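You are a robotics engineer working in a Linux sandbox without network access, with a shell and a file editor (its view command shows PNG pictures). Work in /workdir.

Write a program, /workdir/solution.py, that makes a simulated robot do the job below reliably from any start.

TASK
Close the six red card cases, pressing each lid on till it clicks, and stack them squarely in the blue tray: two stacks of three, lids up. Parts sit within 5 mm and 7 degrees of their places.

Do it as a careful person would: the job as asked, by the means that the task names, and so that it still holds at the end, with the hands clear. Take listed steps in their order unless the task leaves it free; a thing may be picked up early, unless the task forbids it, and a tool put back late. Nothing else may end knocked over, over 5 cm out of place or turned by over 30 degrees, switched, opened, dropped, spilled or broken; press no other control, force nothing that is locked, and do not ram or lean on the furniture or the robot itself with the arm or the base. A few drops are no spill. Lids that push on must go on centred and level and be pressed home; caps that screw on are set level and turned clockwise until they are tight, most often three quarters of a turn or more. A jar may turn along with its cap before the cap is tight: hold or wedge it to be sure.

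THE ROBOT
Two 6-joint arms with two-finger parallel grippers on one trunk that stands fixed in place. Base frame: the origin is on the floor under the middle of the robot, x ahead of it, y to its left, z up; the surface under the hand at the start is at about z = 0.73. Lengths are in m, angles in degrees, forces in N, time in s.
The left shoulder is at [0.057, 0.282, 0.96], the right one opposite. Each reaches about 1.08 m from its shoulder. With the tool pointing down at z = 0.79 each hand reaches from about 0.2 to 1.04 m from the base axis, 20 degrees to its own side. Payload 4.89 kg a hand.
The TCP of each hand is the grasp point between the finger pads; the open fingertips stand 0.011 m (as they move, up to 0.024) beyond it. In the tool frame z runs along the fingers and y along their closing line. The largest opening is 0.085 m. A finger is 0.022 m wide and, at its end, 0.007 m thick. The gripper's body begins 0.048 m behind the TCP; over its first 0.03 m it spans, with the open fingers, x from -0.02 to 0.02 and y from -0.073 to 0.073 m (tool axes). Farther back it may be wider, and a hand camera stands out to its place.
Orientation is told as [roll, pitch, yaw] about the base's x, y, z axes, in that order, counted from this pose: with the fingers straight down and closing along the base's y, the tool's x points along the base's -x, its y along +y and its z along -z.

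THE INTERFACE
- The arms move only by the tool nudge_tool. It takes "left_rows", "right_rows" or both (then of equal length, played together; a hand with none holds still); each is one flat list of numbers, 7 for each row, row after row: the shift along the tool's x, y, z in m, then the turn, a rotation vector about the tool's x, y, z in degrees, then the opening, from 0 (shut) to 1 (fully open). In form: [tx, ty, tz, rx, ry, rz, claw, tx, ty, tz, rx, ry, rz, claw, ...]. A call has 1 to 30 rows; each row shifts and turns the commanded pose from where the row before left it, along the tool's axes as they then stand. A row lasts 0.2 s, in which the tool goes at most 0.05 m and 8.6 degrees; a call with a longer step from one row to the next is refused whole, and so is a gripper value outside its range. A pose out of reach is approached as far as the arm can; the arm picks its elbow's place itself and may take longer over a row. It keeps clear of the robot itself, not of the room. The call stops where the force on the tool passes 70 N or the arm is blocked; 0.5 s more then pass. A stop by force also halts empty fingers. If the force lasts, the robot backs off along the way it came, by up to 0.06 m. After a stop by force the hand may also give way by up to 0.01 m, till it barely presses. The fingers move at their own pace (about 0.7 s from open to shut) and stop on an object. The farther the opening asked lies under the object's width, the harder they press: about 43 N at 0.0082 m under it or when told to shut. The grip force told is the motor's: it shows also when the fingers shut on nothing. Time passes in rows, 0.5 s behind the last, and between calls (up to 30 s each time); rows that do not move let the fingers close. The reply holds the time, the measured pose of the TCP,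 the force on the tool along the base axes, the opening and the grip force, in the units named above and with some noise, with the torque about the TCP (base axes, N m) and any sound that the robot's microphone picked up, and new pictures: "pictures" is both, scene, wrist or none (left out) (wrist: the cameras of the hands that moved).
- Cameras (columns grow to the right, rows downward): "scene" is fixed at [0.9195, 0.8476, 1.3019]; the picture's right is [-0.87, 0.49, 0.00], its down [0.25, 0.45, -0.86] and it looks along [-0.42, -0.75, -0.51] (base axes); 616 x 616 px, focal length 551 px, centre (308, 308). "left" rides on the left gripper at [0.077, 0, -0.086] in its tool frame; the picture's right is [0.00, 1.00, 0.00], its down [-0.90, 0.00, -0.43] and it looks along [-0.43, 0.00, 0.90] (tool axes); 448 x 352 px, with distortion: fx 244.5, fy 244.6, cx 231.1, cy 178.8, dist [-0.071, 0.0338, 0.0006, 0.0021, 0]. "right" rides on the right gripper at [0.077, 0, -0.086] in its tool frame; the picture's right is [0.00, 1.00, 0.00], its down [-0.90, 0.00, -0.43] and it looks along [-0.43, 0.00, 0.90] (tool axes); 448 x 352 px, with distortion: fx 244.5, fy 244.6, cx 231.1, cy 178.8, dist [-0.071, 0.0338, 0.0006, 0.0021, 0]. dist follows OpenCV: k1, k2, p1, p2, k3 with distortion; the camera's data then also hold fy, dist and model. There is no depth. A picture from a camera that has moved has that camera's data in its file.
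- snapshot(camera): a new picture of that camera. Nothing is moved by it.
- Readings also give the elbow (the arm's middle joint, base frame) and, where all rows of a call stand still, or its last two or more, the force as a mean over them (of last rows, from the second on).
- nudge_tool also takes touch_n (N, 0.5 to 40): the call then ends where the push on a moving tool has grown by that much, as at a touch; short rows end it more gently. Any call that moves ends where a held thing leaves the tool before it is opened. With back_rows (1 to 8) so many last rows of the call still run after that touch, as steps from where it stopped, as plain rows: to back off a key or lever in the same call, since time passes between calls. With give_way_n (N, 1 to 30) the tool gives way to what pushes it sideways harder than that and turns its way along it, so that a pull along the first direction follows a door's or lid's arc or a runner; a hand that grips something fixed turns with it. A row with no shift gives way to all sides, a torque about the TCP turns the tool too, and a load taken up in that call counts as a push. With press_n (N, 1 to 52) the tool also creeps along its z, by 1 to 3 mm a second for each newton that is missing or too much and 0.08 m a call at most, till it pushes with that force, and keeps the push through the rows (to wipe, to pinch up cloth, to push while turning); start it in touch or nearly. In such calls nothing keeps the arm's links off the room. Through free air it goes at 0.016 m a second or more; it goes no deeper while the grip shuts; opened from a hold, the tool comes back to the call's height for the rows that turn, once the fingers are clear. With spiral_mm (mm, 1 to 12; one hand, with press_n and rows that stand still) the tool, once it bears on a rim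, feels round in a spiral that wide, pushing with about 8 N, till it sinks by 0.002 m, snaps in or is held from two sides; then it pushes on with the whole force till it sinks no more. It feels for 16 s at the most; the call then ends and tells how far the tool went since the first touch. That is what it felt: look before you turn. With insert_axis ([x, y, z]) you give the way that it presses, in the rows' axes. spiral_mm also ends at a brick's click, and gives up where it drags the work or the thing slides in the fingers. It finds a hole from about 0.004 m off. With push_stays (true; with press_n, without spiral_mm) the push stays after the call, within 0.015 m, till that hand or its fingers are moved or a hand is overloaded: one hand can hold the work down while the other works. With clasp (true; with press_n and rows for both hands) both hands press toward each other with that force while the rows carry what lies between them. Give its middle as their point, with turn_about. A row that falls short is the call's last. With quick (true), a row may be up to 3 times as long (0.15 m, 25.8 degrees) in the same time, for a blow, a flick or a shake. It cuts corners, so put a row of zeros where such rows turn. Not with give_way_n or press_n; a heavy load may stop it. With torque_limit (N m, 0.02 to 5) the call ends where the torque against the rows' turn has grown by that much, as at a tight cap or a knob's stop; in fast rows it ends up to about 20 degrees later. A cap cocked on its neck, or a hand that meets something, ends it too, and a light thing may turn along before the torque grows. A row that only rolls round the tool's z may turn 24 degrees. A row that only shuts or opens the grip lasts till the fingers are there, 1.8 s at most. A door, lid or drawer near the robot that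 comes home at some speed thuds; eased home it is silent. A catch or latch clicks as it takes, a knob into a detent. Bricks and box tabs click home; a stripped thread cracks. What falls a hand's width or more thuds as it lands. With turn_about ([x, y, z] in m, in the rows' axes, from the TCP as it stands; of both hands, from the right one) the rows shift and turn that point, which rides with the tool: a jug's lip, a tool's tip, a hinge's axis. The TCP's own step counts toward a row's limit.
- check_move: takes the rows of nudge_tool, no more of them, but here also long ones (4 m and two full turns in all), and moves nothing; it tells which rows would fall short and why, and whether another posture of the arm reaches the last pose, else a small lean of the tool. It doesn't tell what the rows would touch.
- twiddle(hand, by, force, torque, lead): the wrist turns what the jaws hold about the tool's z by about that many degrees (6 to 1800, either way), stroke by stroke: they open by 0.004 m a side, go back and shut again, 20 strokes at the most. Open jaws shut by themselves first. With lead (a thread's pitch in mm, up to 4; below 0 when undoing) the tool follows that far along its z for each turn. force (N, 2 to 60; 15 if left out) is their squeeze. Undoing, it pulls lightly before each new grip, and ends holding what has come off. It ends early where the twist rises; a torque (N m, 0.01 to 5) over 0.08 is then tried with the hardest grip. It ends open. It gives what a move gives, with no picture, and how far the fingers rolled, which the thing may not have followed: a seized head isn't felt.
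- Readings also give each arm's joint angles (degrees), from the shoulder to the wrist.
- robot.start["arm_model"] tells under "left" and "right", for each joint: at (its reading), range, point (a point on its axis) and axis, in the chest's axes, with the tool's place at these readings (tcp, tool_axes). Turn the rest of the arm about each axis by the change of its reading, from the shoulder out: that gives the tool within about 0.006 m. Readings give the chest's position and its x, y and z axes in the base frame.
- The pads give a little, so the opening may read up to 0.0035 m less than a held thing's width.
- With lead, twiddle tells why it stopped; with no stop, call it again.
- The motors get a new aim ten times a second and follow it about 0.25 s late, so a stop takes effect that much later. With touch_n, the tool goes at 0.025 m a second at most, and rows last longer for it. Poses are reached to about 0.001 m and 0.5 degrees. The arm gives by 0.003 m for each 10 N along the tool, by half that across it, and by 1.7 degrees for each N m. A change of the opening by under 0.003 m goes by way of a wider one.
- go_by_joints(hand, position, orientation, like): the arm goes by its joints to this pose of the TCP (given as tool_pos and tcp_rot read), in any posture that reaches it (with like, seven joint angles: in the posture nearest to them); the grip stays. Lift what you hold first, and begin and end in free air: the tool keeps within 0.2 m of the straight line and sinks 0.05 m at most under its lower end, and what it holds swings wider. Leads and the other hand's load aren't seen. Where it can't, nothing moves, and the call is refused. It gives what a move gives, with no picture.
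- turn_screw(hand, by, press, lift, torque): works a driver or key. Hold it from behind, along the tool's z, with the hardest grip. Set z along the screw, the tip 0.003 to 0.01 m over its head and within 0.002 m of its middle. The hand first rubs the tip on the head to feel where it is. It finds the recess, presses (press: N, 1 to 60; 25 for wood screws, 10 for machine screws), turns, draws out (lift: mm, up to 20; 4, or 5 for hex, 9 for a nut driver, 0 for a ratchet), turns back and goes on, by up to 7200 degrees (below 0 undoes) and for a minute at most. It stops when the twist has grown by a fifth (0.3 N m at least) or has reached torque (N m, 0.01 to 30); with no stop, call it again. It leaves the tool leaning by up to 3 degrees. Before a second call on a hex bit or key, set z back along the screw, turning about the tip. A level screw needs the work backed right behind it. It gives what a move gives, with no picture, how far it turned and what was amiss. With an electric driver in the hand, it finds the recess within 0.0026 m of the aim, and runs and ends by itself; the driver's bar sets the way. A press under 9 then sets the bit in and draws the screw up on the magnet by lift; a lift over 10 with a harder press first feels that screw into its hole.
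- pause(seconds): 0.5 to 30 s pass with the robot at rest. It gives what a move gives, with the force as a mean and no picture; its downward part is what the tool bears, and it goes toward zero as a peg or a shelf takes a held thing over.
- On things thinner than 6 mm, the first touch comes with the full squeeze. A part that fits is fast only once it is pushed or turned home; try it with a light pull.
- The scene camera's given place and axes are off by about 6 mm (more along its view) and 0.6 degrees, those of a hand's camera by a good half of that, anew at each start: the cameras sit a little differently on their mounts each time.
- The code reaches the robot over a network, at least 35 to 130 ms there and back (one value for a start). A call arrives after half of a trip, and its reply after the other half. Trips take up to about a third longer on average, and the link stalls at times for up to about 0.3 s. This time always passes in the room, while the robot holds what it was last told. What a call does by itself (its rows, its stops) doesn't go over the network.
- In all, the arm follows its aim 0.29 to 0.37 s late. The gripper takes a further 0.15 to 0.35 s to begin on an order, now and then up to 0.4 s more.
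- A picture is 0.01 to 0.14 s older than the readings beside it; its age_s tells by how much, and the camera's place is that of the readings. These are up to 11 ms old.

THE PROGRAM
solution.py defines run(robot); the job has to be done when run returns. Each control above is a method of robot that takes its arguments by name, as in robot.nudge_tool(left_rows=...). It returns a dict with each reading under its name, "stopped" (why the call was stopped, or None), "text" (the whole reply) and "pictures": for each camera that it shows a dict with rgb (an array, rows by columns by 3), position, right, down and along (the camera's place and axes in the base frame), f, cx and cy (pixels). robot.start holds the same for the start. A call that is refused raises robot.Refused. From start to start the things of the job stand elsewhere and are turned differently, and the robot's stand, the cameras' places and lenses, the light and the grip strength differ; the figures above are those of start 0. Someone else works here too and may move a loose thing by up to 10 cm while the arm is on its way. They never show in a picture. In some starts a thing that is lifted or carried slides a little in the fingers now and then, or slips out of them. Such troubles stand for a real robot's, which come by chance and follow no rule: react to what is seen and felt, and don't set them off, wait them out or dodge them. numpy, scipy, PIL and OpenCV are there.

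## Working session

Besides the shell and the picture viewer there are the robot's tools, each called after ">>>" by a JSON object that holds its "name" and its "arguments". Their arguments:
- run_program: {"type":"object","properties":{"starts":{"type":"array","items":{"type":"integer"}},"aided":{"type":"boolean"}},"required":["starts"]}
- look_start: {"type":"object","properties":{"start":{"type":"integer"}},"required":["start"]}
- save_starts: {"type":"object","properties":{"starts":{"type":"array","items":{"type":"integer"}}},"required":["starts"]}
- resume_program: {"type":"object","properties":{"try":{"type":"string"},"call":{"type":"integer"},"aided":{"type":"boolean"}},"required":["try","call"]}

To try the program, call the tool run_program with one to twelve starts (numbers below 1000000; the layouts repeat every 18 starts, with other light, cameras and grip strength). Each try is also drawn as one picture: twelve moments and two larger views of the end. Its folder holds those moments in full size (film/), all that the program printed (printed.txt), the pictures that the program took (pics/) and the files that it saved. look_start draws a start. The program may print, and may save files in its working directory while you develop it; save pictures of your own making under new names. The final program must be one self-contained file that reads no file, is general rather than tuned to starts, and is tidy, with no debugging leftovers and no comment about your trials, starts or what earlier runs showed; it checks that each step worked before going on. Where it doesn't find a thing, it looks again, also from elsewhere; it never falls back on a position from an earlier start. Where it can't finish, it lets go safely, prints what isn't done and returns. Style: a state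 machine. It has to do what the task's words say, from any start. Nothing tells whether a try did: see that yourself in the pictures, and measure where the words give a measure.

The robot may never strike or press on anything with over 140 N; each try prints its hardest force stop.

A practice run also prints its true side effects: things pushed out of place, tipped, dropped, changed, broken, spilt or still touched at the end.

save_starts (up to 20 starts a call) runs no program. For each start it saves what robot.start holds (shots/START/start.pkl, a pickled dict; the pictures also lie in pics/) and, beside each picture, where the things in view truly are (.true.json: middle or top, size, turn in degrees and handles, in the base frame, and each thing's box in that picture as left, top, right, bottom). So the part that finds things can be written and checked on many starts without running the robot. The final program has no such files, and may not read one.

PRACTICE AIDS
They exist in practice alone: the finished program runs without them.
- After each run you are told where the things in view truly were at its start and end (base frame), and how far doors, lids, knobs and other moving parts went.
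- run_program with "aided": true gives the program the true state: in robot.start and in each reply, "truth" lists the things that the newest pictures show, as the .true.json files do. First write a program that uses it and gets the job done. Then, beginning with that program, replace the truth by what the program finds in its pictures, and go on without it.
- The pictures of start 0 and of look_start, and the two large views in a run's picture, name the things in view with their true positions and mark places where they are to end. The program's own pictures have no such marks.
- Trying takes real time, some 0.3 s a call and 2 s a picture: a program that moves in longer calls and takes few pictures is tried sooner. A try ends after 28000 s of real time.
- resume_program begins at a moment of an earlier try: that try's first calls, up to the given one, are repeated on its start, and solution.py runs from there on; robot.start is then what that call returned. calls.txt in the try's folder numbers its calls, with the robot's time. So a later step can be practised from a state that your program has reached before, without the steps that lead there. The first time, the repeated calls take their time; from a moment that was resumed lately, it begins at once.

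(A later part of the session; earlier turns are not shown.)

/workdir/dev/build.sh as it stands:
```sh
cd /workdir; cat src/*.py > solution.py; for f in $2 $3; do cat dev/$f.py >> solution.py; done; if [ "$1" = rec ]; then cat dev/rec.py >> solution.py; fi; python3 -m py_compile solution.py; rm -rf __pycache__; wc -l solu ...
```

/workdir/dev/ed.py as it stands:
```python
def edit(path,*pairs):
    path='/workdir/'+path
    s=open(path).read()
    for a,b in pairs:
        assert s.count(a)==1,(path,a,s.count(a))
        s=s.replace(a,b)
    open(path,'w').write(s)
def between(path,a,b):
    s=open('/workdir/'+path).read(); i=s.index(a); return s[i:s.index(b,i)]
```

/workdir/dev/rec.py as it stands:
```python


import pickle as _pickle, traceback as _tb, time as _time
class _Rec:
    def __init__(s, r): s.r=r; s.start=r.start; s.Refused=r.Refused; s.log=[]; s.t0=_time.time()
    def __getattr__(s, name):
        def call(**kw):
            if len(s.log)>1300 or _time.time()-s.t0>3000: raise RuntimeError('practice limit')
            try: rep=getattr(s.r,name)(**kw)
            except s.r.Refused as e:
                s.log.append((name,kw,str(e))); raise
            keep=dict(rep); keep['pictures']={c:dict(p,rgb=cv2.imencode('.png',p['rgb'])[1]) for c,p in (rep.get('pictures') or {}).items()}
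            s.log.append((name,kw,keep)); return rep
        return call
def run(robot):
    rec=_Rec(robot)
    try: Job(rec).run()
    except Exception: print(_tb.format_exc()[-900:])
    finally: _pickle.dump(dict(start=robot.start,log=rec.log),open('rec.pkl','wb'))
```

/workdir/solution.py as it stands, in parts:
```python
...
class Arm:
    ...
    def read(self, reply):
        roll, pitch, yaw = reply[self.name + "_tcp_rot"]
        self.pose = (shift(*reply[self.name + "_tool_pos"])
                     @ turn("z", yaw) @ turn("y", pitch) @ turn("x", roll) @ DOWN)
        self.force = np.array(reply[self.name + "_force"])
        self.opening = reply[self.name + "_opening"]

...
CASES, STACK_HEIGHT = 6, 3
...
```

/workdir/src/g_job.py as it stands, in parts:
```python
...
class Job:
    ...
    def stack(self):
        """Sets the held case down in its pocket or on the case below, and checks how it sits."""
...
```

>>> {"name": "run_program", "arguments": {"starts": [211,209], "aided": true}}

```text
start 211: the program ran to its end; ended at 859 s after 548 calls; force stops 0; side effects: none; picture: runs/027_start211/film.png
truly, at the start (base frame, m): red case base middle [0.632, 0.198, 0.753], turned -107.0 degrees; red case base middle [0.753, 0.417, 0.753], turned 87.0 degrees; red case base middle [0.866, 0.255, 0.753], turned -92.0 degrees; red case base middle [0.64, -0.307, 0.753], turned -93.0 degrees; red case base middle [0.754, -0.148, 0.753], turned 94.0 degrees; red case base middle [0.866, -0.305, 0.753], turned -88.0 degrees; red case lid middle [0.627, 0.438, 0.753], turned -3.0 degrees; red case lid middle [0.753, 0.258, 0.753], turned 92.0 degrees; red case lid middle [0.867, 0.415, 0.753], turned -88.0 degrees; red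 case lid middle [0.639, -0.148, 0.753], turned -88.0 degrees; red case lid middle [0.753, -0.307, 0.753], turned -93.0 degrees; red case lid middle [0.868, -0.145, 0.753], turned 88.0 degrees; closing kit board middle [0.758, 0.055, 0.748], turned -90.0 degrees; stacking tray middle [0.798, 0.055, 0.749], turned -90.0 degrees
truly, at the end (base frame, m): red case base middle [0.798, 0.113, 0.759], turned -180.0 degrees; red case base middle [0.798, 0.113, 0.784], turned 0.0 degrees; red case base middle [0.798, 0.113, 0.809], turned 180.0 degrees; red case base middle [0.797, -0.003, 0.759], turned 0.0 degrees; red case base middle [0.797, -0.003, 0.809], turned -180.0 degrees; red case base middle [0.798, -0.003, 0.784], turned 180.0 degrees; red case lid middle [0.798, 0.113, 0.762], turned 0.0 degrees; red case lid middle [0.798, 0.113, 0.787], turned 0.0 degrees; red case lid middle [0.797, -0.003, 0.812], turned -180.0 degrees; red case lid middle [0.797, -0.003, 0.762], turned 0.0 degrees; red case lid middle [0.798, 0.113, 0.812], turned 180.0 degrees; red case lid middle [0.798, -0.003, 0.787], turned 0.0 degrees; reject base with a missing corner middle [0.47, 0.76, 0.861], turned 98.0 degrees; ribbed case lid middle [0.32, 0.79, 0.864], turned -7.0 degrees; card case middle [0.32, 0.79, 0.861], turned -7.0 degrees
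practice jam lid [ 0.856 -0.144] -0.018 0
CLOSE: the lid is no longer held as it was taken
drag lid [ 0.872 -0.145] 0.017 0
practice jam case [ 0.633 -0.164] -0.031 0
practice jam case [0.856 0.253] -0.018 0
drag case [ 0.661 -0.163] 0.017 0
drag case [0.874 0.252] 0.023 0
Done: six closed cases stand in the tray, in two stacks of three.

start 209: the program ran to its end; ended at 886 s after 518 calls; force stops 0; side effects: none; picture: runs/027_start209/film.png
truly, at the start (base frame, m): red case base middle [0.769, 0.179, 0.753], turned 128.0 degrees; red case base middle [1.004, 0.222, 0.753], turned 42.0 degrees; red case base middle [0.969, 0.027, 0.753], turned -137.0 degrees; red case base middle [0.412, -0.21, 0.753], turned -138.0 degrees; red case base middle [0.627, -0.196, 0.753], turned -142.0 degrees; red case base middle [0.573, -0.369, 0.753], turned -133.0 degrees; red case lid middle [0.948, 0.356, 0.752], turned 58.0 degrees; red case lid middle [0.892, 0.109, 0.753], turned 47.0 degrees; red case lid middle [1.083, 0.14, 0.753], turned -133.0 degrees; red case lid middle [0.524, -0.097, 0.753], turned -133.0 degrees; red case lid middle [0.492, -0.29, 0.753], turned -138.0 degrees; red case lid middle [0.668, 0.056, 0.753], turned 147.0 degrees; stacking tray middle [0.78, -0.066, 0.749], turned -135.0 degrees; closing kit board middle [0.752, -0.038, 0.748], turned -135.0 degrees
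truly, at the end (base frame, m): red case base middle [0.819, -0.024, 0.784], turned 135.0 degrees; red case base middle [0.818, -0.024, 0.759], turned -45.0 degrees; red case base middle [0.736, -0.106, 0.809], turned -45.0 degrees; red case base middle [0.738, -0.107, 0.784], turned -45.0 degrees; red case base middle [0.82, -0.024, 0.809], turned -45.0 degrees; red case lid middle [0.738, -0.107, 0.787], turned 135.0 degrees; red case lid middle [0.819, -0.024, 0.787], turned 135.0 degrees; red case lid middle [0.818, -0.024, 0.762], turned -45.0 degrees; red case lid middle [0.82, -0.024, 0.812], turned -45.0 degrees; red case lid middle [0.736, -0.106, 0.812], turned -45.0 degrees; red case lid middle [0.738, -0.107, 0.762], turned 135.0 degrees
practice jam lid [0.892 0.109] 0.027 0
practice jam case [0.67  0.018] -0.023 0
practice jam case [ 0.563 -0.362] -0.019 0
drag case [ 0.576 -0.375] 0.021 0
Done: six closed cases stand in the tray, in two stacks of three.
```

```bash
cd /workdir && sh dev/build.sh && wc -l solution.py && awk 'length>120' solution.py | wc -l && grep -n -i -E "practice|debug|record|inject|pickle|open\(|truth" solution.py | head -20; grep -n "Not done" solution.py
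```

```text
1918 solution.py
1918 solution.py
0
1909:            print("Not done: no case is closed or stacked.")
1913:            print(f"Not done: {CASES - len(self.world.stacked)} cases are not stacked, "
```

```bash
cd /workdir && sed -n 1,700p solution.py
```

```text
"""Closes six card cases and stacks them in the tray, two stacks of three.

The job is a state machine (see Job):

    FIND_BOARD  finds the tray and the rail at the board's edge
    SURVEY      finds every part with the hand cameras, and checks the stacks
    PLAN        chooses the next errand; all cases are closed before the first is stacked
    SLIDE       draws a part to where the fingers have room for it
    DRAG        does that by the part's top, where not even one finger fits beside it
    PICK        takes a part, for one of the next four states
    HAND_OVER   turns an upturned lid over by passing it to the other hand
    CLOSE       hooks the lid onto a base and pushes it down till it clicks
    MOVE        sets the part down where it can be reached, or is out of the way
    STACK       sets the case down in the tray and measures how it sits
    PRESS       presses home a lid that has not clicked yet
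    RECOVER     empties the hands after a step that failed its check; a survey follows
    FINISH      takes the hands away and tells what is done

Lengths are in m, angles in degrees.  A pose is a 4 x 4 matrix in the base frame.
"""
import copy
import itertools
import math
from collections import Counter
from contextlib import contextmanager
from dataclasses import dataclass, replace
from enum import Enum, auto

import cv2
import numpy as np
from scipy.optimize import linear_sum_assignment, linprog
from scipy.spatial.transform import Rotation

# ---------------------------------------------------------------------------- geometry

DOWN = np.diag([-1.0, 1.0, -1.0, 1.0])      # a tool that points straight down, yaw 0


def shift(x=0.0, y=0.0, z=0.0):
    pose = np.eye(4)
    pose[:3, 3] = x, y, z
    return pose


def turn(axis, degrees):
    i, j = {"x": (1, 2), "y": (2, 0), "z": (0, 1)}[axis]
    c, s = math.cos(math.radians(degrees)), math.sin(math.radians(degrees))
    pose = np.eye(4)
    pose[i, i], pose[i, j], pose[j, i], pose[j, j] = c, -s, s, c
    return pose


def spin(vector):
    """The turn by a rotation vector given in radians."""
    pose = np.eye(4)
    pose[:3, :3] = cv2.Rodrigues(np.asarray(vector, float))[0]
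    return pose


def inverse(pose):
    result = np.eye(4)
    result[:3, :3] = pose[:3, :3].T
    result[:3, 3] = -pose[:3, :3].T @ pose[:3, 3]
    return result


def apply(pose, points):
    return np.asarray(points, float) @ pose[:3, :3].T + pose[:3, 3]


def rotvec(pose):
    return Rotation.from_matrix(pose[:3, :3]).as_rotvec()


def raised(pose, height):
    return shift(z=height) @ pose


def flat_pose(x, y, z, yaw):
    return shift(x, y, z) @ turn("z", yaw)


def yaw_of(pose):
    return math.degrees(math.atan2(pose[1, 0], pose[0, 0]))


def tilt_of(pose):
    return math.degrees(math.acos(min(1.0, abs(pose[2, 2]))))


def wrap(angle, period=360.0):
    return (angle + period / 2) % period - period / 2


def apart(a, b):
    """The level distance between two poses."""
    return math.hypot(a[0, 3] - b[0, 3], a[1, 3] - b[1, 3])


def cross(a, b):
    return np.array([a[1] * b[2] - a[2] * b[1], a[2] * b[0] - a[0] * b[2], a[0] * b[1] - a[1] * b[0]])


# -------------------------------------------------------------------------------- arms

ROW_SHIFT, ROW_TURN = 0.045, 8.3    # the longest row that is sent
MAX_OPENING = 0.085
MIN_ELBOW = 8.0                     # a straighter arm is out of reach
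MIN_WRIST = 9.0                     # nearer to its stretched pose the wrist would whirl
LOWEST_WRIST = 0.85                 # any lower, the forearm would come near the table


class Arm:
    """One arm: its kinematics, the pose it was last sent to and its camera's true mount."""

    def __init__(self, name, start):
        model = start["arm_model"][name]
        point, axis = np.array(model["point"]), np.array(model["axis"])

        def in_plane(link):
            return np.linalg.norm(link - axis[1] * (link @ axis[1]))

        self.name = name
        self.side = 1 if name == "left" else -1
        self.root = point[0] + start["chest position"]
        self.upper, self.fore = in_plane(point[3] - point[1]), in_plane(point[4] - point[3])
        self.offset = abs((point[5] - point[0]) @ axis[1])
        self.wrist = abs((point[6] - point[5]) @ axis[5])
        self.hand = abs((np.array(model["tcp"]) - point[5]) @ axis[6])
        self.low, self.high = (np.delete(model["range"], 2, axis=0) + [1.5, -1.5]).T
        self.low[2] = MIN_ELBOW
        self.low[4], self.high[4] = MIN_WRIST, 180.0 - MIN_WRIST
        self.mount = np.eye(4)
        self.drift = np.zeros(3)    # how far from its aim this hand tends to stack a case, in the tool's axes
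        self.claw = 1.0
        self.read(start)
        self.aim = self.pose

    def read(self, reply):
        roll, pitch, yaw = reply[self.name + "_tcp_rot"]
        self.pose = (shift(*reply[self.name + "_tool_pos"])
                     @ turn("z", yaw) @ turn("y", pitch) @ turn("x", roll) @ DOWN)
        self.force = np.array(reply[self.name + "_force"])
        self.opening = reply[self.name + "_opening"]

    def joints(self, pose, margin=0.0):
        """The joint angles for a tool pose with the elbow up, or None if one is within margin of its end."""
        tool_x, tool_z = pose[:3, 0], pose[:3, 2]
        centre = pose[:3, 3] - self.hand * tool_z - self.root
        radius = math.hypot(centre[0], centre[1])
        if radius < 2 * self.offset:
            return None
        heading = math.atan2(centre[1], centre[0]) + self.side * math.asin(self.offset / radius)
        ahead = np.array([math.cos(heading), math.sin(heading), 0.0])
        normal = np.array([-ahead[1], ahead[0], 0.0])
        link = cross(tool_z, normal)
        link /= max(math.sqrt(link @ link), 1e-9)
        end = centre - self.wrist * link
        out, up = end @ ahead, end[2]
        bend = (out ** 2 + up ** 2 - self.upper ** 2 - self.fore ** 2) / (2 * self.upper * self.fore)
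        if abs(bend) > 1 or self.root[2] + min(up, centre[2]) < LOWEST_WRIST:
            return None
        elbow = math.acos(bend)
        shoulder = (math.atan2(out, up)
                    - math.atan2(self.fore * math.sin(elbow), self.upper + self.fore * bend))
        angles = np.degrees([
            -self.side * heading, shoulder, elbow,
            shoulder + elbow - math.atan2(-link[2], link @ ahead),
            math.acos(np.clip(-self.side * tool_z @ normal, -1, 1)),
            -self.side * math.atan2(cross(tool_x, link) @ tool_z, -link @ tool_x)])
        return angles if np.all((angles >= self.low + margin) & (angles <= self.high - margin)) else None

    def reaches(self, pose, margin, elbow):
        """Whether the arm gets to the pose with its elbow bent by at least this much."""
        angles = self.joints(pose, margin)
        return angles is not None and angles[2] > elbow

    def forward(self, angles):
        base, shoulder, elbow, pitch, swing, roll = angles
        return (shift(*self.root) @ turn("z", -self.side * base) @ shift(y=-self.side * self.offset)
                @ turn("y", shoulder) @ shift(z=self.upper) @ turn("y", elbow) @ shift(z=self.fore)
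                @ turn("y", -pitch) @ shift(x=self.wrist) @ turn("x", self.side * (swing - 90))
                @ DOWN @ turn("z", -self.side * roll) @ shift(z=self.hand))

    def follows(self, poses):
        """Whether the arm gets through these poses without a jump of a joint."""
        before = None
        for pose in poses:
            angles = self.joints(pose)
            if angles is None or (before is not None and np.abs(angles - before).max() > 45):
                return False
            before = angles
        return True

    def line(self, start, goal, step=ROW_SHIFT):
        """Poses, a row apart, from start to goal: straight if the arm can, else by its joints."""
        change = goal @ inverse(start)
        way = goal[:3, 3] - start[:3, 3]
        twist = math.degrees(math.atan2(change[1, 0] - change[0, 1], change[0, 0] + change[1, 1]))
        lean = rotvec(turn("z", -twist) @ change)
        for yaw in (twist, twist - math.copysign(360, twist)):
            angle = math.hypot(yaw, math.degrees(np.linalg.norm(lean)))
            count = max(1, math.ceil(np.linalg.norm(way) / step), math.ceil(angle / ROW_TURN))
            poses = []
            for share in np.arange(1, count + 1) / count:
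                pose = turn("z", yaw * share) @ spin(lean * share) @ start
                pose[:3, 3] = start[:3, 3] + way * share
                poses.append(pose)
            if count == 1 or self.follows(poses) or (start is self.aim and self.joints(start) is None):
                return poses
        return self.arc(start, goal)

    def arc(self, start, goal):
        first, last = self.joints(start), self.joints(goal)
        if first is None or last is None:
            return None
        count = math.ceil(np.abs(last - first).sum() / ROW_TURN
                          + np.linalg.norm(goal[:3, 3] - start[:3, 3]) / ROW_SHIFT)
        poses = [self.forward(first + (last - first) * i / count) for i in range(1, count)] + [goal]
        lowest = min(start[2, 3], goal[2, 3])
        return [raised(pose, max(0.0, lowest - pose[2, 3])) for pose in poses]

    def route(self, *stops, step=ROW_SHIFT):
        """The poses from the present aim through the stops, or None if there is no way."""
        poses = []
        for start, goal in zip((self.aim,) + stops, stops):
            leg = self.line(start, goal, step)
            if leg is None:
                return None
            poses += leg
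        return poses


class Robot:
    """Sends paths to the arms and keeps their readings."""

    def __init__(self, link):
        self.link = link
        self.arms = [Arm(name, link.start) for name in ("left", "right")]
        self.reply = link.start
        self.clicks = 0

    def other(self, arm):
        return self.arms[arm is self.arms[0]]

    def play(self, paths, rest=1, **options):
        """Plays {arm: poses} together, then some still rows.  True if nothing stopped it."""
        count = max(len(poses) for poses in paths.values()) + rest
        paths = {arm: poses + poses[-1:] * (count - len(poses)) for arm, poses in paths.items()}
        for first in range(0, count, 30):
            rows = {}
            for arm, poses in paths.items():
                numbers = rows[arm.name + "_rows"] = []
                for pose in poses[first:first + 30]:
                    step = inverse(arm.aim) @ pose
                    numbers += [*step[:3, 3], *np.degrees(rotvec(step)), arm.claw]
                    arm.aim = pose
            rows = {key: [round(float(v), 7) for v in numbers] for key, numbers in rows.items()}
            self.reply = self.link.nudge_tool(**rows, **options)
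            self.clicks += sum(line.startswith("heard") and "snap" in line
                               for line in self.reply["text"].splitlines())
            for arm in self.arms:
                arm.read(self.reply)
            for arm in paths:
                self.track(arm)
            if self.reply["stopped"]:
                return False
        return True

    def track(self, arm):
        """Draws the remembered aim toward the measured pose, so that errors do not add up."""
        error = inverse(arm.aim) @ arm.pose
        if self.reply["stopped"]:
            arm.aim = arm.pose
        elif np.linalg.norm(arm.force) < 2.5:
            gain = 1.0 if np.linalg.norm(error[:3, 3]) > 0.003 else 0.75
            arm.aim = arm.aim @ shift(*error[:3, 3] * gain) @ spin(rotvec(error) * gain ** 2)

    def touched(self):
        return "as much as was asked" in (self.reply["stopped"] or "")

    def lost(self, arm):
        stopped = self.reply["stopped"] or ""
        return f"{arm.name} hand" in stopped and "left the tool" in stopped

# ------------------------------------------------------------------------------ things

TABLE_Z, BOARD_Z = 0.730, 0.742
BOARD_HALF = np.array([0.44, 0.17])
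POCKETS = (-0.058, 0.058)           # along the tray
POCKET_FLOOR = 0.0057
HALF = np.array([0.0625, 0.040])    # half the length and width of a base, a lid or a case
HEIGHT, CASE_HEIGHT = 0.022, 0.025
LID_ON = CASE_HEIGHT - HEIGHT       # a closed lid's underside above its base's
DIVIDER = 0.0375                    # from a base's middle to the wall across it
CASES, STACK_HEIGHT = 6, 3
SLACK = 0.0034                      # how far from its place a part may be seen


@dataclass(frozen=True, eq=False)
class Kind:
    """A sort of thing.  Its outline is a pile of rectangles, each given as (inset, height).

    A pile that begins above 0 tells that the thing's foot does not show."""
    name: str
    colour: str
    half: np.ndarray
    profile: tuple

    @property
    def height(self):
        return self.profile[-1][1]


BASE = Kind("base", "red", HALF, ((0.0, 0.0), (0.0, 0.002), (0.0032, HEIGHT)))
LID = Kind("lid", "red", HALF, ((0.0003, 0.0), (0.0003, 0.0185), (0.0036, HEIGHT)))
UPTURNED = Kind("upturned lid", "red", HALF, ((0.0036, 0.0), (0.0005, 0.0035), (0.0006, HEIGHT)))
CASE = Kind("case", "red", HALF, ((0.0, 0.0), (0.0003, 0.0215), (0.0036, CASE_HEIGHT)))
STACKED = Kind("stacked case", "red", HALF, CASE.profile[1:])
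TRAY = Kind("tray", "blue", np.array([0.106, 0.0705]), ((0.0003, 0.0), (0.0003, 0.014)))
RAIL = Kind("rail", "wood", np.array([BOARD_HALF[0], 0.004]), ((0.0, 0.02), (0.0, 0.024)))
BOARD = Kind("board", "grey", BOARD_HALF, ((0.0, 0.0), (0.0, BOARD_Z - TABLE_Z)))


def lattice(xs, ys, zs):
    return np.array(list(itertools.product(xs, ys, zs)))


@dataclass(eq=False)
class Thing:
    """The pose is that of the middle of the underside, with x along the length and z up."""
    kind: Kind
    pose: np.ndarray

    def corners(self):
        x, y = self.kind.half
        return apply(self.pose, lattice((-x, x), (-y, y), (0, self.kind.height)))

    def face(self):
        """Points all over the thing's top."""
        x, y = self.kind.half - 0.004
        return apply(self.pose, lattice(np.linspace(-x, x, 13), np.linspace(-y, y, 9), [self.kind.height]))

    def top_at(self, points):
        """The height of the thing's top at each point's place, and the table's beside it."""
        local, up = apply(inverse(self.pose), points), self.pose[2, :3]
        rise = (self.kind.height - local[:, 2]) / up[2]
        over = np.all(np.abs(local[:, :2] + rise[:, None] * up[:2]) < self.kind.half, axis=1)
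        return np.where(over, points[:, 2] + rise, TABLE_Z)

    def overlaps(self, other):
        return np.any(self.top_at(other.face()) > TABLE_Z)

    def lies_on(self, other):
        face = other.face()
        return np.any(self.top_at(face) > face[:, 2] + 0.001) and self.pose[2, 3] > other.pose[2, 3]

    def sits_at(self, pose, slack=SLACK):
        return (apart(self.pose, pose) < slack and abs(self.pose[2, 3] - pose[2, 3]) < 0.005
                and abs(wrap(yaw_of(self.pose) - yaw_of(pose), 180)) < 3.5 and tilt_of(self.pose) < 2.5)
< truncated lines 361-418 >
...e(before)
        for thing in (self.tray, *self.stacked):
            if thing is not moved:
                thing.pose = change @ thing.pose

    def base_under(self, lid):
        """The base that a lid has sunk onto without a click, if any."""
        return next((base for base in self.of(BASE) if lid.sits_at(raised(base.pose, LID_ON + 0.002))), None)

    def centre_bases(self):
        """A base that a lid lies on low and level is inside that lid, wherever it was last seen."""
        for base, lid in itertools.product(self.of(BASE), self.of(LID)):
            if (apart(base.pose, lid.pose) < 0.03 and tilt_of(lid.pose) < 3
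                    and lid.pose[2, 3] < base.pose[2, 3] + 0.011):
                base.pose = flat_pose(*lid.pose[:2, 3], base.pose[2, 3], yaw_of(lid.pose))
                lid.pose = raised(base.pose, LID_ON + 0.002)

    def join(self, lid, base):
        self.parts.remove(lid)
        base.kind = CASE
        self.closed += 1

    def covered(self, thing, but=None):
        return any(part.lies_on(thing) for part in self.parts if part not in (thing, but))

    def overhang(self, points):
        """How far each point is outside the board."""
        return np.max(np.abs(apply(inverse(self.board), points)[..., :2]) - BOARD_HALF, axis=-1)

    @property
    def furniture(self):
        return [Thing(BOARD, raised(self.board, -BOARD.height)), self.rail, self.tray, *self.stacked]

    def rest(self, part, under=(), lean=(0, 0)):
        """The pose in which a part comes to rest where it is, its weight at lean from its middle."""
        flat = flat_pose(*part.pose[:2, 3], 0, yaw_of(part.pose))
        foot = lattice(np.linspace(-HALF[0], HALF[0], 41), np.linspace(-HALF[1], HALF[1], 27), [1.0])
        if part.kind is LID:
            foot = foot[np.any(np.abs(foot[:, :2]) > HALF - 0.001, axis=1)]     # it stands on its rim
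        heights = np.max([thing.top_at(apply(flat, foot)) for thing in (*self.furniture, *under)], axis=0)
        along, across, height = linprog([*lean, 1], A_ub=-foot, b_ub=-heights, bounds=(None, None)).x
        return flat @ shift(z=height) @ spin(np.arctan([across, -along, 0]))

    def blocked(self, points, margin, but=None):
        """For each point, whether it is in or under something."""
        result = points[..., 2] < TABLE_Z + margin
        for thing in (*self.furniture, *self.parts):
            if thing is not but:
                local = apply(inverse(thing.pose), points)
                result |= ((np.abs(local[..., 0]) < thing.kind.half[0] + margin)
                           & (np.abs(local[..., 1]) < thing.kind.half[1] + margin)
                           & (local[..., 2] < thing.kind.height + margin))
        return result

    def free_spots(self, but=None):
        """Poses on the board where a part would lie with room for the fingers beside it."""
        board = self.board
        spots = np.array([board @ flat_pose(*spot[:2], 0, spot[2]) for spot in lattice(
            np.arange(-0.38, 0.39, 0.02), np.arange(-0.12, 0.111, 0.023), (0, 45, 90, 135))])
        room = lattice(np.linspace(-0.072, 0.072, 9), np.linspace(-0.05, 0.05, 7), [0.01])
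        points = np.einsum("sij,pj->spi", spots[:, :3, :3], room) + spots[:, None, :3, 3]
        return spots[~self.blocked(points, 0.002, but).any(axis=1) & (self.overhang(points).max(axis=1) < 0.012)]

    def perches(self):
        """Poses in which a part would lie across another one."""
        foot = lattice(np.linspace(-HALF[0], HALF[0], 9), np.linspace(-HALF[1], HALF[1], 7), [0.003])
        perches = [part.pose @ flat_pose(0, 0, part.kind.height, 90) for part in self.parts if part.lies_flat]
        return [perch for perch in perches if not self.blocked(apply(perch, foot), 0.002).any()]

# ------------------------------------------------------------------------------ vision

# Where the open fingers and the gripper's body may be in a hand camera's picture.
GRIPPER = np.array([(0, 352), (0, 290), (70, 258), (110, 206), (168, 206), (168, 268), (140, 334),
                    (325, 334), (300, 268), (300, 206), (356, 206), (400, 262), (448, 280), (448, 352)])
GRIPPER_BODY = 330                  # the first row of the picture in which it may be
SIDES = tuple(itertools.product((0, 1), (-1, 1)))      # of a rectangle: the axis it crosses, and where
SIDE_POINTS = 40
PADS = shift(z=0.014)               # the point of a held part about which it swings
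DARK = 24                           # no colour can be told in a pixel darker than this
GOOD_MATCH = 0.55


def balanced(rgb):
    """The picture without its colour cast, judged by what is nearly grey in it."""
    pixels = rgb[::4, ::4].reshape(-1, 3)
    red, green, blue = pixels.T
    grey = pixels[(np.abs(1.955 * green - red - blue) < 0.09 * green) & (np.abs(red - blue) < 0.38 * green)
                  & (green > 60) & (pixels.max(axis=1) < 235)]
    if len(grey) < 100:
        return rgb
    return np.float32(rgb / np.median(grey / grey.mean(axis=1, keepdims=True), axis=0))


class Picture:
    """A hand camera's picture, rid of its distortion and split into the colours that matter."""

    def __init__(self, shot, arm):
        self.arm = arm
        self.lens = np.array([[shot["f"], 0, shot["cx"] - 0.5],
                              [0, shot.get("fy", shot["f"]), shot["cy"] - 0.5], [0, 0, 1]])
        u, _, v = np.linalg.svd(np.column_stack([shot["right"], shot["down"], shot["along"]]))
        self.given = shift(*shot["position"])
        self.given[:3, :3] = u @ v
        rgb = cv2.undistort(np.asarray(shot["rgb"], np.float32), self.lens, np.asarray(shot.get("dist", [0.0] * 5)))
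        self.clear = np.zeros(rgb.shape[:2], np.float32)
        self.clear[3:-3, 3:-3] = 1
        cv2.fillPoly(self.clear, [GRIPPER], 0)
        self.rgb = balanced(cv2.GaussianBlur(rgb, (0, 0), 0.6))
        self.glare = np.float32(rgb[..., 0] > 245)
        red, green, blue = cv2.split(self.rgb)
        redness = red - green - 2.5 * np.maximum(green - blue - 2, 0)
        self.mask = {"red": np.float32(redness > 8 + 0.02 * red),
                     "blue": np.float32((blue - red > 6 + 0.14 * blue) & (blue > green)),
                     "wood": np.float32((red - blue > 6 + 0.14 * red) & (red > green)
                                        & (green - blue > 0.4 * (red - blue)))}
        self.redness = np.where(filled(self.mask["red"]), 1, (self.glare - 1) * (self.rgb.max(axis=2) > DARK))

    @property
    def pose(self):
        return self.given @ self.arm.mount

    def project(self, points):
        local = apply(inverse(self.pose), points) @ self.lens.T
        return local[..., :2] / np.maximum(local[..., 2:], 1e-3)

    @staticmethod
    def sample(layer, pixels):
        flat = np.float32(pixels).reshape(-1, pixels.shape[-2], 2)
        values = cv2.remap(layer, flat, None, cv2.INTER_LINEAR)
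        return values.reshape(pixels.shape[:-1] + layer.shape[2:])

    def without(self, things, margin=2):
        """The picture with what these things cover, and margin pixels more, marked as saying nothing."""
        covered = np.zeros(self.clear.shape, np.uint8)
        for thing in things:
            if apply(inverse(self.pose), thing.corners())[:, 2].min() > 0.01:
                cv2.fillConvexPoly(covered, cv2.convexHull(np.int32(self.project(thing.corners()))), 1)
        covered = (cv2.dilate if margin > 0 else cv2.erode)(covered, None, iterations=abs(margin))
        picture = copy.copy(self)
        picture.clear = self.clear * (1 - covered)
        return picture

    def outline(self, thing):
        """Points on the thing's silhouette, in its own frame, the way it runs there, and their sides."""
        eye = apply(inverse(thing.pose), self.pose[:3, 3])
        inset, height = np.array(thing.kind.profile).T
        points, runs, sides = [], [], []
        for index, (axis, sign) in enumerate(SIDES):
            out = thing.kind.half[axis] - inset
            if height[0] > 0 and sign * eye[axis] > out[0]:
                continue
            edge = np.argmax((out - sign * eye[axis]) / np.maximum(eye[2] - height, 1e-3))
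            reach = max(thing.kind.half[1 - axis] - 0.009, 0.001)
            side = np.zeros((SIDE_POINTS, 3))
            side[:, axis], side[:, 2] = sign * out[edge], height[edge]
            side[:, 1 - axis] = np.linspace(-reach, reach, SIDE_POINTS)
            points.append(side)
            runs.append(np.tile(np.eye(3)[1 - axis] * sign * (1 - 2 * axis), (SIDE_POINTS, 1)))
            sides += [index] * SIDE_POINTS
        return np.vstack(points), np.vstack(runs), np.array(sides)

    def edges(self, thing, reach):
        """Looks for the thing's silhouette within reach of where its pose puts it."""
        points, runs, sides = self.outline(thing)
        pixels = self.project(apply(thing.pose, points))
        along = self.project(apply(thing.pose, points + 0.001 * runs)) - pixels
        normals = along[:, ::-1] * [-1, 1] / np.maximum(np.linalg.norm(along, axis=1), 1e-9)[:, None]
        scale = self.lens[0, 0] / np.linalg.norm(thing.pose[:3, 3] - self.pose[:3, 3])
        count = int(2 * max(2.5, reach * scale))

        def across(layer, steps):
            return self.sample(layer, pixels[:, None] + steps[..., None] * normals[:, None])

        # The nearest border of the thing's colour ...
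        steps = np.arange(-count - 2, count + 6) / 2
        inside = across(self.mask[thing.kind.colour], steps[None]) > 0.5
        border = inside[:, :-7] & inside[:, 2:-5] & ~inside[:, 3:-4] & ~inside[:, 7:]
        nearness = border / (1 + np.abs(steps[2:-5] - 0.5))
        bordered = border.any(axis=1)
        # ... and the steepest change of colour beside it.
        steps = steps[2 + nearness.argmax(axis=1), None] + np.arange(-7, 6) / 2
        colours = across(self.rgb, steps)
        colours = 3 * colours - 2 * colours.mean(axis=2, keepdims=True)
        contrast = np.linalg.norm(colours - colours[:, -1:], axis=2)
        drop = contrast[:, :-2] - contrast[:, 2:]
        before, middle, after = drop[:, :-2], drop[:, 1:-1], drop[:, 2:]
        peaks = middle * ((middle >= before) & (middle >= after)) * np.exp(-(np.arange(-4, 5) / 3.5) ** 2)
        best = np.arange(len(points)), peaks.argmax(axis=1)
        bend = np.minimum((before - 2 * middle + after)[best], -1e-6)
        offset = steps[:, 2:-2][best] + (before - after)[best] / bend / 4
        # A bright fringe beyond the border is a gleaming edge, whose place cannot be told.
        light = across(self.rgb[..., 0], offset[:, None] + [-1.5, 0.75, 1.5, 2.25, 3, 4.5, 6])
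        around = np.maximum(light[:, 0], light[:, 4:].min(axis=1))
        gleam = bordered & (light[:, 1:4].max(axis=1) > 1.08 * around + 4) & (thing.kind.colour == "red")
        shaded = ~bordered & (across(self.rgb, np.array([[-2.5]])).max(axis=(1, 2)) < DARK)
        visible = (across(self.clear, steps[:, [0, -1]]).min(axis=1) > 0.9) & ~shaded
        found = bordered & (peaks[best] > 2) & visible & ~gleam
        places = np.sum(pixels * normals, axis=1) + offset
        return Edges(self, thing, points[found], normals[found], places[found], sides[found],
                     np.bincount(sides[visible], minlength=len(SIDES)),
                     np.bincount(sides[visible & gleam], minlength=len(SIDES)), scale)


@dataclass
class Edges:
    """Silhouette points found in one picture: each fixes one pixel coordinate along its normal."""
    picture: Picture
    thing: Thing
    points: np.ndarray
    normals: np.ndarray
    places: np.ndarray
    sides: np.ndarray
    visible: np.ndarray     # for each side, how many points were in view
    gleaming: np.ndarray    # and how many of these were passed over
    scale: float            # pixels per m

    def misfit(self):
        """The misses in pixels, and how they change with the thing's pose and the camera's mount."""
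        relative = inverse(self.picture.pose) @ self.thing.pose
        local = apply(relative, self.points)
        pixels = self.picture.project(apply(self.thing.pose, self.points))
        across = self.normals * np.diag(self.picture.lens)[:2] / local[:, 2:]
        slope = np.column_stack([across, -np.sum(across * local[:, :2], axis=1) / local[:, 2]])
        own = slope @ relative[:3, :3]
        return (np.sum(pixels * self.normals, axis=1) - self.places,
                np.hstack([own, np.cross(self.points, own)]), -np.hstack([slope, np.cross(local, slope)]))


def spread(level, vertical, tilt, yaw):
    """How far a pose may be off, as the six standard deviations of its shift and turn."""
    return np.array([level, level, vertical, *np.radians([tilt, tilt, yaw])])


def on_the_level(level, yaw):
    """The spread of a thing that keeps its height and tilt."""
    return spread(level, 0.0001, 0.02, yaw)


def difference(pose, prior):
    error = inverse(prior) @ pose
    return np.concatenate([error[:3, 3], rotvec(error)])


def changed(pose, step):
    return pose @ shift(*step[:3]) @ spin(step[3:])


def corrected(pose, seen, doubt):
    """The pose moved to the one seen: by half of a change within its doubt, and not where that is 0."""
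    change = difference(seen, pose)
    return changed(pose, (change - np.clip(change / 2, -doubt, doubt)) * (doubt > 0))


def fit(things, pictures, spreads, reaches, arms=()):
    """Moves the things (and the arms' camera mounts) till their silhouettes match the pictures."""
    if not things:
        return
    priors = [thing.pose for thing in things] + [np.eye(4)] * len(arms)
    weights = np.concatenate(list(spreads) + [spread(0.003, 0.004, 0.4, 0.4)] * len(arms)) ** -2.0
    slot = {owner: np.arange(6) + 6 * i for i, owner in enumerate([*things, *arms])}
    for reach in reaches:
        found = [picture.edges(thing, reach) for thing in things for picture in pictures]
        found = [edges for edges in found if len(edges.points) >= 8]
        for softness in (reach * 500 + 0.5, reach * 200 + 0.5, 0.7):
            poses = [thing.pose for thing in things] + [arm.mount for arm in arms]
            matrix = np.diag(weights)
            vector = weights * np.concatenate([difference(*pair) for pair in zip(poses, priors)])
            for edges in found:
                miss, slopes, by_mount = edges.misfit()
                index = slot[edges.thing]
                if edges.picture.arm in arms:
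                    slopes, index = np.hstack([slopes, by_mount]), np.concatenate([index, slot[edges.picture.arm]])
                weighted = slopes.T / (1 + (miss / softness) ** 2) / 2.0 ** 2
                matrix[np.ix_(index, index)] += weighted @ slopes
                vector[index] += weighted @ miss
            steps = -np.linalg.solve(matrix, vector)
            for thing in things:
                thing.pose = changed(thing.pose, steps[slot[thing]])
            for arm in arms:
                arm.mount = changed(arm.mount, steps[slot[arm]])


def tally(thing, pictures, slack):
```

```bash
cd /workdir && sed -n 1890,1918p solution.py
```

```text
        for arm in self.robot.arms:
            if arm not in self.loads:
                if arm.claw < 1:
                    self.grip(arm, min(MAX_OPENING, arm.opening + 0.016))
                if arm.aim[2, 3] < 0.93 and (path := arm.route(arm.aim @ shift(z=-0.05))):
                    self.play({arm: path}, rest=0)
                arm.claw = 1.0
        for arm in list(self.loads):
            self.park(self.robot.other(arm))
            self.put_down(arm)

    def finish(self):
        """Lets go, takes the hands away and tells what is done and what is not."""
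        try:
            self.empty_hands()
            self.park(*self.robot.arms)
        except Exception as trouble:
            print(f"FINISH: {trouble}")
        if self.world is None:
            print("Not done: no case is closed or stacked.")
        elif self.done:
            print("Done: six closed cases stand in the tray, in two stacks of three.")
        else:
            print(f"Not done: {CASES - len(self.world.stacked)} cases are not stacked, "
                  f"and {CASES - self.world.closed} of them are not closed.")


def run(robot):
    Job(robot).run()
```

```bash
cd /workdir && python - <<'E'
exec(open('/workdir/dev/ed.py').read())
edit('src/g_job.py',('''            print(f"Not done: {CASES - len(self.world.stacked)} cases are not stacked, "
                  f"and {CASES - self.world.closed} of them are not closed.")''','''            print(f"Not done: of the {CASES} cases, {CASES - self.world.closed} still to close "
                  f"and {CASES - len(self.world.stacked)} still to stack.")'''))
E
sh dev/build.sh; awk 'length>120' solution.py | wc -l; python -c "import ast;ast.parse(open('/workdir/solution.py').read())"; md5sum solution.py
```

```text
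1918 solution.py
0
72d9bc67a12aac1eeabce10b47d6189d  solution.py
```

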